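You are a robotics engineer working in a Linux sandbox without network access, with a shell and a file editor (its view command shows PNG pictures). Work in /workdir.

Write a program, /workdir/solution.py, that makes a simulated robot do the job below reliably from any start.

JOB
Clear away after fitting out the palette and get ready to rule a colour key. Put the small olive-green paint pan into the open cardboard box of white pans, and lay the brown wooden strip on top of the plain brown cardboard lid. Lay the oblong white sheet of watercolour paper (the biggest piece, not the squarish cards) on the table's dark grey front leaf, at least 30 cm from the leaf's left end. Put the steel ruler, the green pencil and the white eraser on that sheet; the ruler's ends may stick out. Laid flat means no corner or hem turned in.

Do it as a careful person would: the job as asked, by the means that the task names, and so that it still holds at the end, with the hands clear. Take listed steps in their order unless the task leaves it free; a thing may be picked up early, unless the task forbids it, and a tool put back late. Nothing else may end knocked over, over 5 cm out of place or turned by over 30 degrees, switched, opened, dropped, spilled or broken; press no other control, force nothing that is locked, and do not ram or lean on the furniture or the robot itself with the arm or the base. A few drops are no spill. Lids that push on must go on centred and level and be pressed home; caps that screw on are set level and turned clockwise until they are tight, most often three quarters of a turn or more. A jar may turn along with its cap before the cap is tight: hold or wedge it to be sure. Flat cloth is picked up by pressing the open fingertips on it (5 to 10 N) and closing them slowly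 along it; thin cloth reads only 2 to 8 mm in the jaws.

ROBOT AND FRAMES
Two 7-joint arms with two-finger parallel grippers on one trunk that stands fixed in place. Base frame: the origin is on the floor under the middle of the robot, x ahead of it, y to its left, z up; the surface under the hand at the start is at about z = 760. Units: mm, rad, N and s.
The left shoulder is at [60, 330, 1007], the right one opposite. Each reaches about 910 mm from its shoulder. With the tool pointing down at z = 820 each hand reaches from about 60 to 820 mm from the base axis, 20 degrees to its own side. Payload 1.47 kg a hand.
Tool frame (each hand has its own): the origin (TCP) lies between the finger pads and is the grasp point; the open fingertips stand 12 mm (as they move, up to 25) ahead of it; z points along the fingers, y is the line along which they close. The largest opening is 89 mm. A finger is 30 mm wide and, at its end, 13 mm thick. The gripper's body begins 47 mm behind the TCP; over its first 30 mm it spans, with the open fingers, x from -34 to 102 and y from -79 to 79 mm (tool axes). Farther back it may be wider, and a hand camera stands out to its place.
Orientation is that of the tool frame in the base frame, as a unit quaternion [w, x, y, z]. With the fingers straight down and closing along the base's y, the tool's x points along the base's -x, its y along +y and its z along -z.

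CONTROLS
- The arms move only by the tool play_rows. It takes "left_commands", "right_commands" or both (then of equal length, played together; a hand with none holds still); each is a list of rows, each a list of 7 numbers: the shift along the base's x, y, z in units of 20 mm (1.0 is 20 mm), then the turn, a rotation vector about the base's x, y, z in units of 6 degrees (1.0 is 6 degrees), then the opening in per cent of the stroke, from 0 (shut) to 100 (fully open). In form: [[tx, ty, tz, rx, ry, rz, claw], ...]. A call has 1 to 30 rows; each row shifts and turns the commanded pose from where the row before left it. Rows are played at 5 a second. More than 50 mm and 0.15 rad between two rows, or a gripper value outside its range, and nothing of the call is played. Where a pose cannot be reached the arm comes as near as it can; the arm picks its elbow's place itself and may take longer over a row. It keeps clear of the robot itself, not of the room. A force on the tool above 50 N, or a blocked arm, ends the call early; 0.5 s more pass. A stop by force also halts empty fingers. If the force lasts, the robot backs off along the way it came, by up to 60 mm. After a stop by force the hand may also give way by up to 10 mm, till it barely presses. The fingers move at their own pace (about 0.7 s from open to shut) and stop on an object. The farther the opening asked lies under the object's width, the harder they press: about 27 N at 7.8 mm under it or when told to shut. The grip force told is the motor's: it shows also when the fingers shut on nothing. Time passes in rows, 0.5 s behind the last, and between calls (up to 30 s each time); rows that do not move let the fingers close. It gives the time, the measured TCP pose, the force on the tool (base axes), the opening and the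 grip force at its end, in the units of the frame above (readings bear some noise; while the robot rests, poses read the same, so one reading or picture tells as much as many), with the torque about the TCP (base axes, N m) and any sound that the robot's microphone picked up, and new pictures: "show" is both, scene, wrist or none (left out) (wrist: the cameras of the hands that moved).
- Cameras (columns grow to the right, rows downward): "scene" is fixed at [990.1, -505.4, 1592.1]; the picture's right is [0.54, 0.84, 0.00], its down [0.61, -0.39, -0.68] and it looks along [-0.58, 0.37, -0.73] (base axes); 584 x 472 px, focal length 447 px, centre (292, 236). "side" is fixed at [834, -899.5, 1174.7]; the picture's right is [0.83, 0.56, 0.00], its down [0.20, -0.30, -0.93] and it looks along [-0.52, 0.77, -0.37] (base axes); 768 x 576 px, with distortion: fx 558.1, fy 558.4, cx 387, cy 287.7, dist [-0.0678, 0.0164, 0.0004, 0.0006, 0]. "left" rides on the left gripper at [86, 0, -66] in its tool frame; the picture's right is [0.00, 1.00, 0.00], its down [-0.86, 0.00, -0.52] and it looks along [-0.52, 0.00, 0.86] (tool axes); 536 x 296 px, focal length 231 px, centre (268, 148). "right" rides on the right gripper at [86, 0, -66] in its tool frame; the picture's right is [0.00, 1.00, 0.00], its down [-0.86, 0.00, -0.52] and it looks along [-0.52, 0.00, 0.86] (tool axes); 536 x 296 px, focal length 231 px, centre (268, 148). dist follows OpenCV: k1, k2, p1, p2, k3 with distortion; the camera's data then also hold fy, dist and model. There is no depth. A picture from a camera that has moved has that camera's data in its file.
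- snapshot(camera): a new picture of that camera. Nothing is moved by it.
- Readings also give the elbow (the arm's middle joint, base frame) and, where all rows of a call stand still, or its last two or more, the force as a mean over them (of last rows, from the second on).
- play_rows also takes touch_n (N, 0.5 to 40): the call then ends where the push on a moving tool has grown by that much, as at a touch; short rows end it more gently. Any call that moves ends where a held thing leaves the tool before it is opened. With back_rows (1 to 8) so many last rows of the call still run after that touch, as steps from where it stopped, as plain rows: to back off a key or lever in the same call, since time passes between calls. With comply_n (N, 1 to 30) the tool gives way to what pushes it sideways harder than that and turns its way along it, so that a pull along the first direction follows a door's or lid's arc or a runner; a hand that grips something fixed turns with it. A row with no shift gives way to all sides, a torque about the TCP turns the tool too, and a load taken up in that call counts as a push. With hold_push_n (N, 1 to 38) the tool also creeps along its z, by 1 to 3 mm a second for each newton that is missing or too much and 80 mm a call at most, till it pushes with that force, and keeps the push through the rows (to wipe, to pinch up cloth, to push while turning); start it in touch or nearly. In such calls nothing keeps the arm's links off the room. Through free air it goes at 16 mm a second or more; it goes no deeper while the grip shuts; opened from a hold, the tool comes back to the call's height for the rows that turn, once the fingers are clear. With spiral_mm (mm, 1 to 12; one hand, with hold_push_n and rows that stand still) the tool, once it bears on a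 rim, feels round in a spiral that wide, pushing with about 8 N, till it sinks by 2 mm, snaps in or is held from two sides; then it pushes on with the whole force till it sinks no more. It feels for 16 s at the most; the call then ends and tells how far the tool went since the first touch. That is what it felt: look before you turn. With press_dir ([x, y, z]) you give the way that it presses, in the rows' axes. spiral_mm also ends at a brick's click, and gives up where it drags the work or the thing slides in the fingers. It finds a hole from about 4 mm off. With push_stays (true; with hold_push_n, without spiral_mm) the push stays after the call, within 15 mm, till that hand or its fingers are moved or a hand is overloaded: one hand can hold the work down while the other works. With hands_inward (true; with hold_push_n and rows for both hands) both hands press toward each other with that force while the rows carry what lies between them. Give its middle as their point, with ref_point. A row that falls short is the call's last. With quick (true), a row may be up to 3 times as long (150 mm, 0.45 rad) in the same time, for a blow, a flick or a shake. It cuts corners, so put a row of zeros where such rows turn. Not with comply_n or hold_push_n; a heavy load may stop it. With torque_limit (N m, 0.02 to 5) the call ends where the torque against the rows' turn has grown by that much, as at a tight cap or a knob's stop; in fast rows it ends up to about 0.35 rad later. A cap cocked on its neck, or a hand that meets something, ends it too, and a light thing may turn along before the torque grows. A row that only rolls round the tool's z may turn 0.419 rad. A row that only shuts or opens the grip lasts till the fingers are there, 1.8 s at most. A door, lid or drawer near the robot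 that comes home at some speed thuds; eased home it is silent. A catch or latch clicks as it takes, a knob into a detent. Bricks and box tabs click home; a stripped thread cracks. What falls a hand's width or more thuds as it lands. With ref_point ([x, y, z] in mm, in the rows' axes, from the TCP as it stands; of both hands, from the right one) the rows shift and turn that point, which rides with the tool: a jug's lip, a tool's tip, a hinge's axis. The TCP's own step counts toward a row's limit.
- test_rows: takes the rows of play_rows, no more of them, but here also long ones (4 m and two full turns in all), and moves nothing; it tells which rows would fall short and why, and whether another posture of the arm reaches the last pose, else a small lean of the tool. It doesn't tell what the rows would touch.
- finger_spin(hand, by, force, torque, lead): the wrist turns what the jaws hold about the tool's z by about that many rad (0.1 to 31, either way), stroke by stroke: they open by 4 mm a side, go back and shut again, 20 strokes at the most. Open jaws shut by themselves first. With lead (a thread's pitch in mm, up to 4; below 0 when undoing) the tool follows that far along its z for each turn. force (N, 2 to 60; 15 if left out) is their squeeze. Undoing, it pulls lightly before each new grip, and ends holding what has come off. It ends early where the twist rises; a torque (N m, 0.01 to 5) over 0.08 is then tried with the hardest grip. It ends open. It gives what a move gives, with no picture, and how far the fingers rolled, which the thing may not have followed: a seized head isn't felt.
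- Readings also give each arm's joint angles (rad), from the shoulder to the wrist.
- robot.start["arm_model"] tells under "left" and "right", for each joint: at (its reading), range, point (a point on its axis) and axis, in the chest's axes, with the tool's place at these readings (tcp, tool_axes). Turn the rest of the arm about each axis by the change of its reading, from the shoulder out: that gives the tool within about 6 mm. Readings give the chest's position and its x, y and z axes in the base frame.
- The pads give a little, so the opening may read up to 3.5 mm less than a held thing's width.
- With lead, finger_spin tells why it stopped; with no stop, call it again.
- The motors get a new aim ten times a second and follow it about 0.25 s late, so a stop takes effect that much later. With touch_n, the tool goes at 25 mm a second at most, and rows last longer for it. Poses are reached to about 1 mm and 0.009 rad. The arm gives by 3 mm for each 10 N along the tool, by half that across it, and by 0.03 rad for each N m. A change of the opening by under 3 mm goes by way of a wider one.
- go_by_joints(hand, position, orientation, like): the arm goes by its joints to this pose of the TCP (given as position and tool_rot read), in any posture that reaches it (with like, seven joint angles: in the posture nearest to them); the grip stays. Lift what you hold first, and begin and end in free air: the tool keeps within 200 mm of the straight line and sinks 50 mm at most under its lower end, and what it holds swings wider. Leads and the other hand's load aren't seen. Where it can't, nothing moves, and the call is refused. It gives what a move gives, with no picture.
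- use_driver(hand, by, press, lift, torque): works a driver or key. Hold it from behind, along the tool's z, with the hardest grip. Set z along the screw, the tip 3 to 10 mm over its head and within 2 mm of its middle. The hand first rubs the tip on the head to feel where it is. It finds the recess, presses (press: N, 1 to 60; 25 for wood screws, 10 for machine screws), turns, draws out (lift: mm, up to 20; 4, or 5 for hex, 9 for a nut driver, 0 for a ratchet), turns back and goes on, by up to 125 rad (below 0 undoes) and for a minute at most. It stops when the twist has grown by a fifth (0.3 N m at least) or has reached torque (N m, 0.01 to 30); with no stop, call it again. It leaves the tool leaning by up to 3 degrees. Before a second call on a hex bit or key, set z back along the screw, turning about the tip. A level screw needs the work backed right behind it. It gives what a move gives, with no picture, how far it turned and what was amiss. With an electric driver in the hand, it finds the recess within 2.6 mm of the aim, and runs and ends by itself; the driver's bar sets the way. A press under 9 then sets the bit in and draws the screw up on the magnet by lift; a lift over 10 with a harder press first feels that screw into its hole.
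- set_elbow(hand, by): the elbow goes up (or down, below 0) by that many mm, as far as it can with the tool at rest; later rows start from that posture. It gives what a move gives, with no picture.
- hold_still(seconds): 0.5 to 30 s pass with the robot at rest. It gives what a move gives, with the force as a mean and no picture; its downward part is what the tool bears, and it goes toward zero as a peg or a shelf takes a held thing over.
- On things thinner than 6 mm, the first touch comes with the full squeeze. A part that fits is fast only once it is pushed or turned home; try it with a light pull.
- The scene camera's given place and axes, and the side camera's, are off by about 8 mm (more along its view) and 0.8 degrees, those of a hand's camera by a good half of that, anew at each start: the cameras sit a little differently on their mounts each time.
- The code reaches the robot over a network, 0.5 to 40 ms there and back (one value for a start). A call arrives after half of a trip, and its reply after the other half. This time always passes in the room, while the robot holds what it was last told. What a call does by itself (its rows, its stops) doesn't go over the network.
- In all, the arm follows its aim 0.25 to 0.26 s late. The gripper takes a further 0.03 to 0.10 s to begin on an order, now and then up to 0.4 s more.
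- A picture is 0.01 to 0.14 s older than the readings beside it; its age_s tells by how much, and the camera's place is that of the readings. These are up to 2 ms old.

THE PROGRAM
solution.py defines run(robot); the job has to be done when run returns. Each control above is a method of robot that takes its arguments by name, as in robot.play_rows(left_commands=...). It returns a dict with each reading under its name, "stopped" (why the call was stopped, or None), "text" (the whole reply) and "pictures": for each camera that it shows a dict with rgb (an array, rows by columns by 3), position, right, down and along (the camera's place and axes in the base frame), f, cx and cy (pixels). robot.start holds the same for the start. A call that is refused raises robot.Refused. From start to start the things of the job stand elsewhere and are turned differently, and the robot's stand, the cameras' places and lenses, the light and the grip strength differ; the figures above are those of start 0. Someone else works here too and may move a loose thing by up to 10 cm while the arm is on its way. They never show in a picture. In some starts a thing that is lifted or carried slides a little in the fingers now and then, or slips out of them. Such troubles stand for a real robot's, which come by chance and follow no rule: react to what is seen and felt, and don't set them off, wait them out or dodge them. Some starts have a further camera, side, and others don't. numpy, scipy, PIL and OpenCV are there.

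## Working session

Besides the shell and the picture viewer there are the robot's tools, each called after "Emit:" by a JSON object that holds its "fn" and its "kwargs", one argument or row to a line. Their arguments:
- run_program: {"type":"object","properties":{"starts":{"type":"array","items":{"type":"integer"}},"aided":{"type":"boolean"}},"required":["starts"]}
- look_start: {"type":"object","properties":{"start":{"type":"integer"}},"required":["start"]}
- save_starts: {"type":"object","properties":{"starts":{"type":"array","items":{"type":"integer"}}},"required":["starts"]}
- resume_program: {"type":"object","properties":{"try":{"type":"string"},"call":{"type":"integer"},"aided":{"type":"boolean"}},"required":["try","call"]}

Start 0 reads:
t: 0.0
left_position: [440.7, 141.1, 1021.2]
left_tool_rot: [0.0, 0.0, 1.0, 0.0]
left_contact_force: [0.4, 0.1, 0.1]
left_ft_torque: [0.03, 0.0, -0.01]
left_opening: 88.8
left_finger_force: 0.0
left_joint angles: [0.702, -0.183, -0.223, 2.075, -0.042, 1.244, -2.646]
left_elbow: [66.3, 340.4, 1306.6]
right_position: [418.5, -197.6, 1038.1]
right_tool_rot: [0.0, 0.0, 1.0, 0.0]
right_contact_force: [-0.1, 0.2, -0.1]
right_ft_torque: [0.0, -0.01, -0.03]
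right_opening: 88.6
right_finger_force: 0.1
right_joint angles: [1.401, -0.539, -0.836, 2.15, -0.398, 1.388, -2.423]
right_elbow: [78.8, -455.6, 1275.5]
chest position: [0.0, -0.0, 1007.1]
chest axes: [[1.0, -0.0002, 0.0], [0.0002, 1.0, 0.0], [0.0, 0.0, 1.0]]
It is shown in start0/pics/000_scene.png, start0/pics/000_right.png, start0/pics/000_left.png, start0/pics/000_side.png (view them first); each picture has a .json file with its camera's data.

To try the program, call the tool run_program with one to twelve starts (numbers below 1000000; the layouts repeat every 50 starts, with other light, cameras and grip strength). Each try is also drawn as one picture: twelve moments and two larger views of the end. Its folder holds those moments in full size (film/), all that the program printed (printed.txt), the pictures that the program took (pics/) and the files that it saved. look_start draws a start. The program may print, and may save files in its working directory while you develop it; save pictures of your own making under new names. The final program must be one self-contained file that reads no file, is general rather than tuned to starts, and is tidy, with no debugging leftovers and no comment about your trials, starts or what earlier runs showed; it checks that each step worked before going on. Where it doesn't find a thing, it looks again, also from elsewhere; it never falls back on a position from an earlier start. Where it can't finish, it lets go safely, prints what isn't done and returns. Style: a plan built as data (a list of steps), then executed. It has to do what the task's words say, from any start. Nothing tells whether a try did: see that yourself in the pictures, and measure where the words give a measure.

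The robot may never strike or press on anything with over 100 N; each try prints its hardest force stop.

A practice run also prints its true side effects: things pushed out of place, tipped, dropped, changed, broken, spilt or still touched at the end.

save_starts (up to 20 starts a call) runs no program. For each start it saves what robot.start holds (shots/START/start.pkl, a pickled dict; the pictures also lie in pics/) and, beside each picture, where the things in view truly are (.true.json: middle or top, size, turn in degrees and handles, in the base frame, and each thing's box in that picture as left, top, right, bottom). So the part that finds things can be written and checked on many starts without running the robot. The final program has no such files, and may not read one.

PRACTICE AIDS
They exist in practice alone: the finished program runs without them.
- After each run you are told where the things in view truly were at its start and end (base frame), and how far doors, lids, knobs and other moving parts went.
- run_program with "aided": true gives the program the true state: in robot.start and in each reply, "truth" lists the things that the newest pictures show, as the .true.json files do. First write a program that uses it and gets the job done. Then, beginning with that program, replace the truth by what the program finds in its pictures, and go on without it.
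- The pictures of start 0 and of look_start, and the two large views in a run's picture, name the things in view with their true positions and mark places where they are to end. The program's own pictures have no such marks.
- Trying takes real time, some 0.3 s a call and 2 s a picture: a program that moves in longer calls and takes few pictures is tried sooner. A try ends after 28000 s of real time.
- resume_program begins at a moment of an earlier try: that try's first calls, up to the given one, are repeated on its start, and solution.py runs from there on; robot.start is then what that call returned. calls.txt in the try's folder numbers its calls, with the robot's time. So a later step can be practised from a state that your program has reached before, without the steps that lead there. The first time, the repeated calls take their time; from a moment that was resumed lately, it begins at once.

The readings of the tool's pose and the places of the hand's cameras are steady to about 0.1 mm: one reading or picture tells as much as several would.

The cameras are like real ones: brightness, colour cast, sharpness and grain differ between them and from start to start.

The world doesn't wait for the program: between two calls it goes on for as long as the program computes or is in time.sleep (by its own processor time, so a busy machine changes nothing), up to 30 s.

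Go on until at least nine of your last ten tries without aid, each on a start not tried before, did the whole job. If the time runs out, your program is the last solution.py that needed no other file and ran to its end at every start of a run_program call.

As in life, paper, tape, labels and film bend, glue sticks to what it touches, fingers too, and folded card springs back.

```bash
cd /workdir; ls -laR . | head -50; cat start0/pics/*.json | head -150; nproc; free -g; python3 -c "import numpy, scipy, cv2, PIL, sys; print(sys.version, numpy.__version__, scipy.__version__, cv2.__version__, PIL.__version__)"
```

```text
.:
total 16
drwxr-xr-x  4 agent agent 4096 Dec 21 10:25 .
drwxr-xr-x 22 root  root  4096 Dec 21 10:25 ..
drwxr-xr-x  2 agent agent 4096 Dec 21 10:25 pics
drwxr-xr-x  3 agent agent 4096 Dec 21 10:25 start0

./pics:
total 8
drwxr-xr-x 2 agent agent 4096 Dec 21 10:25 .
drwxr-xr-x 4 agent agent 4096 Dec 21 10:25 ..

./start0:
total 12
drwxr-xr-x 3 agent agent 4096 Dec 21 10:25 .
drwxr-xr-x 4 agent agent 4096 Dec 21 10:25 ..
drwxr-xr-x 2 agent agent 4096 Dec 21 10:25 pics

./start0/pics:
total 1444
drwxr-xr-x 2 agent agent   4096 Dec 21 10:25 .
drwxr-xr-x 3 agent agent   4096 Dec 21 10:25 ..
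-rw-r--r-- 1 agent agent    192 Jan  1  1970 000_left.json
-rw-r--r-- 1 agent agent 203337 Jan  1  1970 000_left.png
-rw-r--r-- 1 agent agent    194 Jan  1  1970 000_right.json
-rw-r--r-- 1 agent agent 225917 Jan  1  1970 000_right.png
-rw-r--r-- 1 agent agent    195 Jan  1  1970 000_scene.json
-rw-r--r-- 1 agent agent 439156 Jan  1  1970 000_scene.png
-rw-r--r-- 1 agent agent    274 Jan  1  1970 000_side.json
-rw-r--r-- 1 agent agent 574153 Jan  1  1970 000_side.png
{"position": [353.5, 141.3, 1087.1], "right": [0.0005, 1.0, 0.0007], "down": [0.8563, -0.0007, 0.5165], "along": [0.5165, 0.0004, -0.8563], "f": 231.0, "cx": 268.0, "cy": 148.0, "age_s": 0.04}{"position": [331.9, -197.4, 1104.9], "right": [0.0004, 1.0, 0.0008], "down": [0.8563, -0.0007, 0.5164], "along": [0.5164, 0.0005, -0.8563], "f": 231.0, "cx": 268.0, "cy": 148.0, "age_s": 0.025}{"position": [990.1, -505.4, 1592.1], "right": [0.5414, 0.8407, 0.0], "down": [0.6129, -0.3947, -0.6845], "along": [-0.5755, 0.3706, -0.729], "f": 447.4, "cx": 292.0, "cy": 236.0, "age_s": 0.027}{"position": [834.0, -899.5, 1174.7], "right": [0.8311, 0.5562, 0.0], "down": [0.2039, -0.3047, -0.9304], "along": [-0.5174, 0.7732, -0.3667], "f": 558.1, "cx": 387.0, "cy": 287.7, "fy": 558.4, "dist": [-0.0678, 0.0164, 0.0004, 0.0006, 0], "model": "radial", "age_s": 0.043}2
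               total        used        free      shared  buff/cache   available
Mem:               3           0           3           0           0           3
Swap:              0           0           0
3.13.15 (main, Aug  5 2026, 12:25:43) [GCC 15.3.0] 2.3.5 1.16.1 4.12.0 12.3.0
```

View /workdir/start0/pics/000_scene.png

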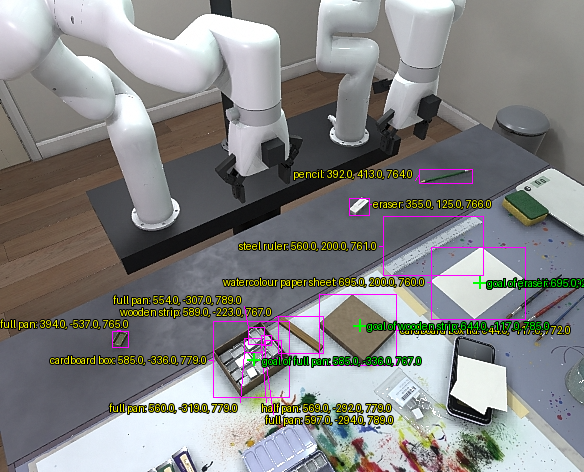

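View /workdir/start0/pics/000_side.png

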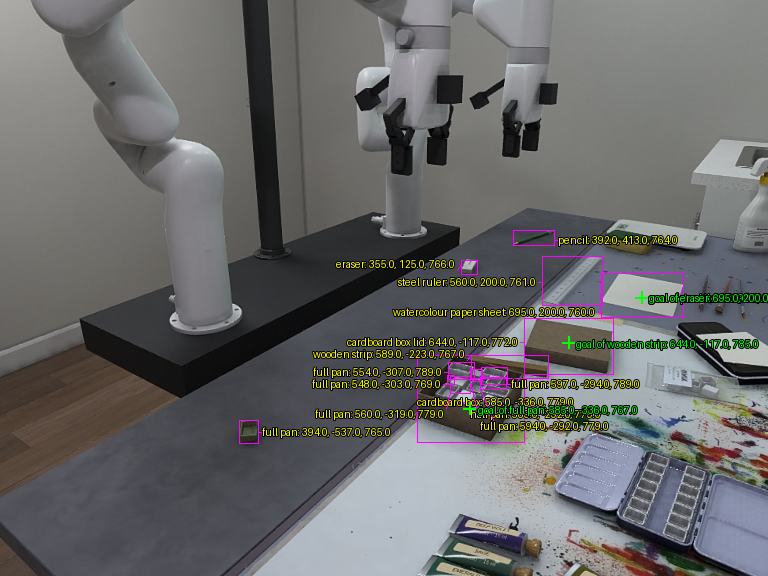

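View /workdir/start0/pics/000_left.png

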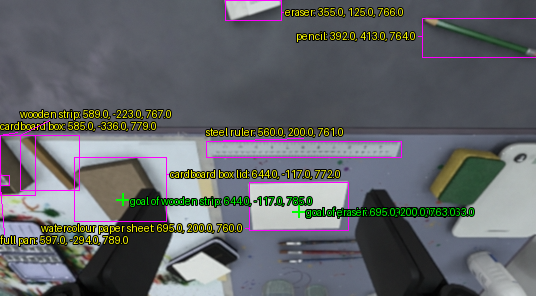

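View /workdir/start0/pics/000_right.png

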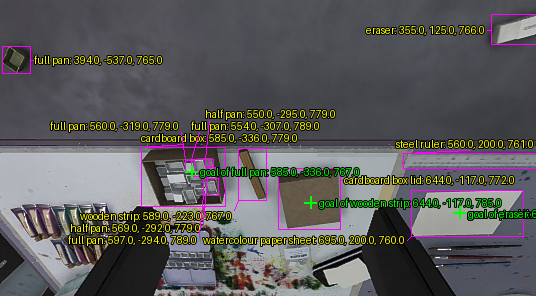

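Emit:
{"fn": "save_starts", "kwargs": {
  "starts": [0,1,2,3,4,5,6,7,8,9,10,11,12,13,14,15,16,17,18,19]
}}

```text
shots/0: start.pkl, pics/000_scene.true.json, pics/000_right.true.json, pics/000_left.true.json, pics/000_side.true.json
shots/1: start.pkl, pics/000_scene.true.json, pics/000_right.true.json, pics/000_left.true.json, pics/000_side.true.json
shots/2: start.pkl, pics/000_scene.true.json, pics/000_right.true.json, pics/000_left.true.json, pics/000_side.true.json
shots/3: start.pkl, pics/000_scene.true.json, pics/000_right.true.json, pics/000_left.true.json, pics/000_side.true.json
shots/4: start.pkl, pics/000_scene.true.json, pics/000_right.true.json, pics/000_left.true.json, pics/000_side.true.json
shots/5: start.pkl, pics/000_scene.true.json, pics/000_right.true.json, pics/000_left.true.json, pics/000_side.true.json
shots/6: start.pkl, pics/000_scene.true.json, pics/000_right.true.json, pics/000_left.true.json, pics/000_side.true.json
shots/7: start.pkl, pics/000_scene.true.json, pics/000_right.true.json, pics/000_left.true.json, pics/000_side.true.json
shots/8: start.pkl, pics/000_scene.true.json, pics/000_right.true.json, pics/000_left.true.json, pics/000_side.true.json
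shots/9: start.pkl, pics/000_scene.true.json, pics/000_right.true.json, pics/000_left.true.json, pics/000_side.true.json
shots/10: start.pkl, pics/000_scene.true.json, pics/000_right.true.json, pics/000_left.true.json, pics/000_side.true.json
shots/11: start.pkl, pics/000_scene.true.json, pics/000_right.true.json, pics/000_left.true.json, pics/000_side.true.json
shots/12: start.pkl, pics/000_scene.true.json, pics/000_right.true.json, pics/000_left.true.json, pics/000_side.true.json
shots/13: start.pkl, pics/000_scene.true.json, pics/000_right.true.json, pics/000_left.true.json, pics/000_side.true.json
shots/14: start.pkl, pics/000_scene.true.json, pics/000_right.true.json, pics/000_left.true.json, pics/000_side.true.json
shots/15: start.pkl, pics/000_scene.true.json, pics/000_right.true.json, pics/000_left.true.json, pics/000_side.true.json
shots/16: start.pkl, pics/000_scene.true.json, pics/000_right.true.json, pics/000_left.true.json, pics/000_side.true.json
shots/17: start.pkl, pics/000_scene.true.json, pics/000_right.true.json, pics/000_left.true.json, pics/000_side.true.json
shots/18: start.pkl, pics/000_scene.true.json, pics/000_right.true.json, pics/000_left.true.json, pics/000_side.true.json
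shots/19: start.pkl, pics/000_scene.true.json, pics/000_right.true.json, pics/000_left.true.json, pics/000_side.true.json
```

```bash
cd /workdir; ls -R shots/0; cat shots/0/pics/000_scene.true.json; echo; python3 -c "
import pickle
s=pickle.load(open('shots/0/start.pkl','rb'))
for k,v in s.items():
    if k=='pictures':
        for c,p in v.items(): print(c,{a:(b.shape if hasattr(b,'shape') else b) for a,b in p.items()})
    else: print(k,':',v)
"
```

```text
shots/0:
pics
start.pkl

shots/0/pics:
000_left.json
000_left.png
000_left.true.json
000_right.json
000_right.png
000_right.true.json
000_scene.json
000_scene.png
000_scene.true.json
000_side.json
000_side.png
000_side.true.json
{"time_s": 0.0, "things": [{"name": "full pan", "centre": [394.0, -537.0, 765.0], "size": [19.0, 30.0, 10.0], "yaw": 43.0, "tilt": 0, "foot_top_z": [760.0, 770.0], "box": [112, 331, 128, 347]}, {"name": "cardboard box", "centre": [585.0, -336.0, 779.0], "size": [98.0, 112.0, 34.0], "yaw": -177.0, "tilt": 0, "foot_top_z": [762.0, 796.0], "box": [213, 321, 289, 397]}, {"name": "wooden strip", "centre": [589.0, -223.0, 767.0], "size": [108.0, 15.0, 10.0], "yaw": 17.0, "tilt": 0, "foot_top_z": [762.0, 772.0], "box": [278, 316, 323, 353]}, {"name": "cardboard box lid", "centre": [644.0, -117.0, 772.0], "size": [104.0, 118.0, 20.0], "yaw": 101.0, "tilt": 0, "foot_top_z": [762.0, 782.0], "box": [319, 294, 396, 365]}, {"name": "watercolour paper sheet", "centre": [695.0, 200.0, 760.0], "corners": [[761.0, 112.0, 760.0], [754.0, 292.0, 760.0], [629.0, 288.0, 760.0], [636.0, 108.0, 760.0]], "top_z": 760.0, "box": [431, 247, 525, 319]}, {"name": "table front leaf", "top": [391.0, -150.0, 760.0], "size": [1200.0, 256.0], "yaw": -90.0}, {"name": "steel ruler", "centre": [560.0, 200.0, 761.0], "size":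 [315.0, 30.0, 2.0], "yaw": -90.0, "tilt": 0, "foot_top_z": [760.0, 763.0], "box": [383, 216, 483, 275]}, {"name": "pencil", "centre": [392.0, 413.0, 764.0], "size": [173.0, 7.0, 8.0], "yaw": -104.0, "tilt": 0, "foot_top_z": [760.0, 768.0], "box": [419, 169, 472, 183]}, {"name": "eraser", "centre": [355.0, 125.0, 766.0], "size": [62.0, 22.0, 12.0], "yaw": -74.0, "tilt": 0, "foot_top_z": [760.0, 772.0], "box": [349, 198, 369, 215]}, {"name": "full pan", "centre": [554.0, -307.0, 789.0], "size": [19.0, 30.0, 10.0], "yaw": -84.0, "tilt": 0, "foot_top_z": [784.0, 794.0], "box": [248, 327, 264, 344]}, {"name": "half pan", "centre": [550.0, -295.0, 779.0], "size": [16.0, 19.0, 10.0], "yaw": -86.0, "tilt": 180, "foot_top_z": [774.0, 784.0]}, {"name": "half pan", "centre": [569.0, -292.0, 779.0], "size": [16.0, 19.0, 10.0], "yaw": -86.0, "tilt": 179, "foot_top_z": [774.0, 784.0], "box": [261, 335, 271, 345]}, {"name": "full pan", "centre": [548.0, -303.0, 769.0], "size": [19.0, 30.0, 10.0], "yaw": -178.0, "tilt": 180, "foot_top_z": [764.0, 774.0]}, {"name": "full pan", "centre": [560.0, -319.0, 779.0], "size": [19.0, 30.0, 10.0], "yaw": -176.0, "tilt": 180, "foot_top_z": [774.0, 784.0], "box": [244, 338, 261, 352]}, {"name": "full pan", "centre": [597.0, -294.0, 789.0], "size": [19.0, 30.0, 10.0], "yaw": -85.0, "tilt": 0, "foot_top_z": [784.0, 794.0], "box": [265, 340, 281, 358]}, {"name": "full pan", "centre": [594.0, -292.0, 779.0], "size": [19.0, 30.0, 10.0], "yaw": -86.0, "tilt": 180, "foot_top_z": [774.0, 784.0]}]}
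stopped : None
text : t: 0.0
left_position: [440.7, 141.1, 1021.2]
left_tool_rot: [0.0, 0.0, 1.0, 0.0]
left_contact_force: [0.4, 0.1, 0.1]
left_ft_torque: [0.03, 0.0, -0.01]
left_opening: 88.8
left_finger_force: 0.0
left_joint angles: [0.702, -0.183, -0.223, 2.075, -0.042, 1.244, -2.646]
left_elbow: [66.3, 340.4, 1306.6]
right_position: [418.5, -197.6, 1038.1]
right_tool_rot: [0.0, 0.0, 1.0, 0.0]
right_contact_force: [-0.1, 0.2, -0.1]
right_ft_torque: [0.0, -0.01, -0.03]
right_opening: 88.6
right_finger_force: 0.1
right_joint angles: [1.401, -0.539, -0.836, 2.15, -0.398, 1.388, -2.423]
right_elbow: [78.8, -455.6, 1275.5]
chest position: [0.0, -0.0, 1007.1]
chest axes: [[1.0, -0.0002, 0.0], [0.0002, 1.0, 0.0], [0.0, 0.0, 1.0]]
t : 0.0
left_position : [440.7, 141.1, 1021.2]
left_tool_rot : [0.0, 0.0, 1.0, 0.0]
left_contact_force : [0.4, 0.1, 0.1]
left_ft_torque : [0.03, 0.0, -0.01]
left_opening : 88.8
left_finger_force : 0.0
left_joint angles : [0.702, -0.183, -0.223, 2.075, -0.042, 1.244, -2.646]
left_elbow : [66.3, 340.4, 1306.6]
right_position : [418.5, -197.6, 1038.1]
right_tool_rot : [0.0, 0.0, 1.0, 0.0]
right_contact_force : [-0.1, 0.2, -0.1]
right_ft_torque : [0.0, -0.01, -0.03]
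right_opening : 88.6
right_finger_force : 0.1
right_joint angles : [1.401, -0.539, -0.836, 2.15, -0.398, 1.388, -2.423]
right_elbow : [78.8, -455.6, 1275.5]
chest position : [0.0, -0.0, 1007.1]
chest axes : [[1.0, -0.0002, 0.0], [0.0002, 1.0, 0.0], [0.0, 0.0, 1.0]]
scene {'position': (3,), 'right': (3,), 'down': (3,), 'along': (3,), 'f': 447.4, 'cx': 292.0, 'cy': 236.0, 'age_s': 0.027, 'rgb': (472, 584, 3)}
right {'position': (3,), 'right': (3,), 'down': (3,), 'along': (3,), 'f': 231.0, 'cx': 268.0, 'cy': 148.0, 'age_s': 0.025, 'rgb': (296, 536, 3)}
left {'position': (3,), 'right': (3,), 'down': (3,), 'along': (3,), 'f': 231.0, 'cx': 268.0, 'cy': 148.0, 'age_s': 0.04, 'rgb': (296, 536, 3)}
side {'position': (3,), 'right': (3,), 'down': (3,), 'along': (3,), 'f': 558.1, 'cx': 387.0, 'cy': 287.7, 'fy': 558.4, 'dist': (5,), 'model': 'radial', 'age_s': 0.043, 'rgb': (576, 768, 3)}
arm_model : {'left': {'at': [0.7018, -0.18309, -0.22288, 2.07607, -0.04241, 1.24459, -2.64557], 'range': [[-3.05433, 3.05433], [-2.02458, 2.05949], [-3.05433, 3.05433], [-0.05236, 3.15905], [-3.05433, 3.05433], [-1.65806, 3.10669], [-3.05433, 3.05433]], 'point': [[60.0, 330.0, 0.0], [60.0, 330.0, 0.0], [19.3, 364.4, 288.1], [65.2, 340.8, 297.4], [373.9, 177.4, 261.0], [373.9, 177.4, 261.0], [440.7, 141.2, 164.0]], 'axis': [[0.0, 0.0, -1.0], [0.6456, 0.7636, 0.0], [0.139, -0.1175, -0.9833], [0.4637, 0.8851, -0.0402], [-0.833, 0.451, 0.3206], [0.4761, 0.8794, 0.0], [0.0001, 0.0, 1.0]], 'slides': [False, False, False, False, False, False, False], 'tcp': [440.7, 141.2, 14.2], 'tool_axes': [[-1.0, 0.0003, 0.0001], [0.0003, 1.0, 0.0], [-0.0001, 0.0, -1.0]]}, 'right': {'at': [1.40132, -0.53931, -0.83566, 2.1499, -0.39794, 1.38841, -2.42322], 'range': [[-3.05433, 3.05433], [-2.02458, 2.05949], [-3.05433, 3.05433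], [-0.05236, 3.15905], [-3.05433, 3.05433], [-1.65806, 3.10669], [-3.05433, 3.05433]], 'point': [[60.0, -330.0, 0.0], [60.0, -330.0, 0.0], [34.6, -478.3, 251.4], [78.1, -455.1, 269.5], [361.3, -247.6, 277.7], [361.3, -247.6, 277.7], [418.5, -197.6, 180.7]], 'axis': [[0.0, 0.0, 1.0], [-0.9857, 0.1686, 0.0], [-0.0866, -0.5062, 0.8581], [-0.5537, 0.7405, 0.3809], [0.7405, 0.6471, -0.1813], [-0.658, 0.753, -0.0001], [0.0001, -0.0001, -1.0]], 'slides': [False, False, False, False, False, False, False], 'tcp': [418.5, -197.6, 30.9], 'tool_axes': [[-1.0, 0.0002, -0.0001], [0.0002, 1.0, -0.0001], [0.0001, -0.0001, -1.0]]}}
```

Emit:
{"fn": "save_starts", "kwargs": {
  "starts": [20,21,22,23,24,25,26,27,28,29]
}}

```text
shots/20: start.pkl, pics/000_scene.true.json, pics/000_right.true.json, pics/000_left.true.json, pics/000_side.true.json
shots/21: start.pkl, pics/000_scene.true.json, pics/000_right.true.json, pics/000_left.true.json, pics/000_side.true.json
shots/22: start.pkl, pics/000_scene.true.json, pics/000_right.true.json, pics/000_left.true.json, pics/000_side.true.json
shots/23: start.pkl, pics/000_scene.true.json, pics/000_right.true.json, pics/000_left.true.json, pics/000_side.true.json
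shots/24: start.pkl, pics/000_scene.true.json, pics/000_right.true.json, pics/000_left.true.json, pics/000_side.true.json
shots/25: start.pkl, pics/000_scene.true.json, pics/000_right.true.json, pics/000_left.true.json, pics/000_side.true.json
shots/26: start.pkl, pics/000_scene.true.json, pics/000_right.true.json, pics/000_left.true.json, pics/000_side.true.json
shots/27: start.pkl, pics/000_scene.true.json, pics/000_right.true.json, pics/000_left.true.json, pics/000_side.true.json
shots/28: start.pkl, pics/000_scene.true.json, pics/000_right.true.json, pics/000_left.true.json, pics/000_side.true.json
shots/29: start.pkl, pics/000_scene.true.json, pics/000_right.true.json, pics/000_left.true.json, pics/000_side.true.json
```

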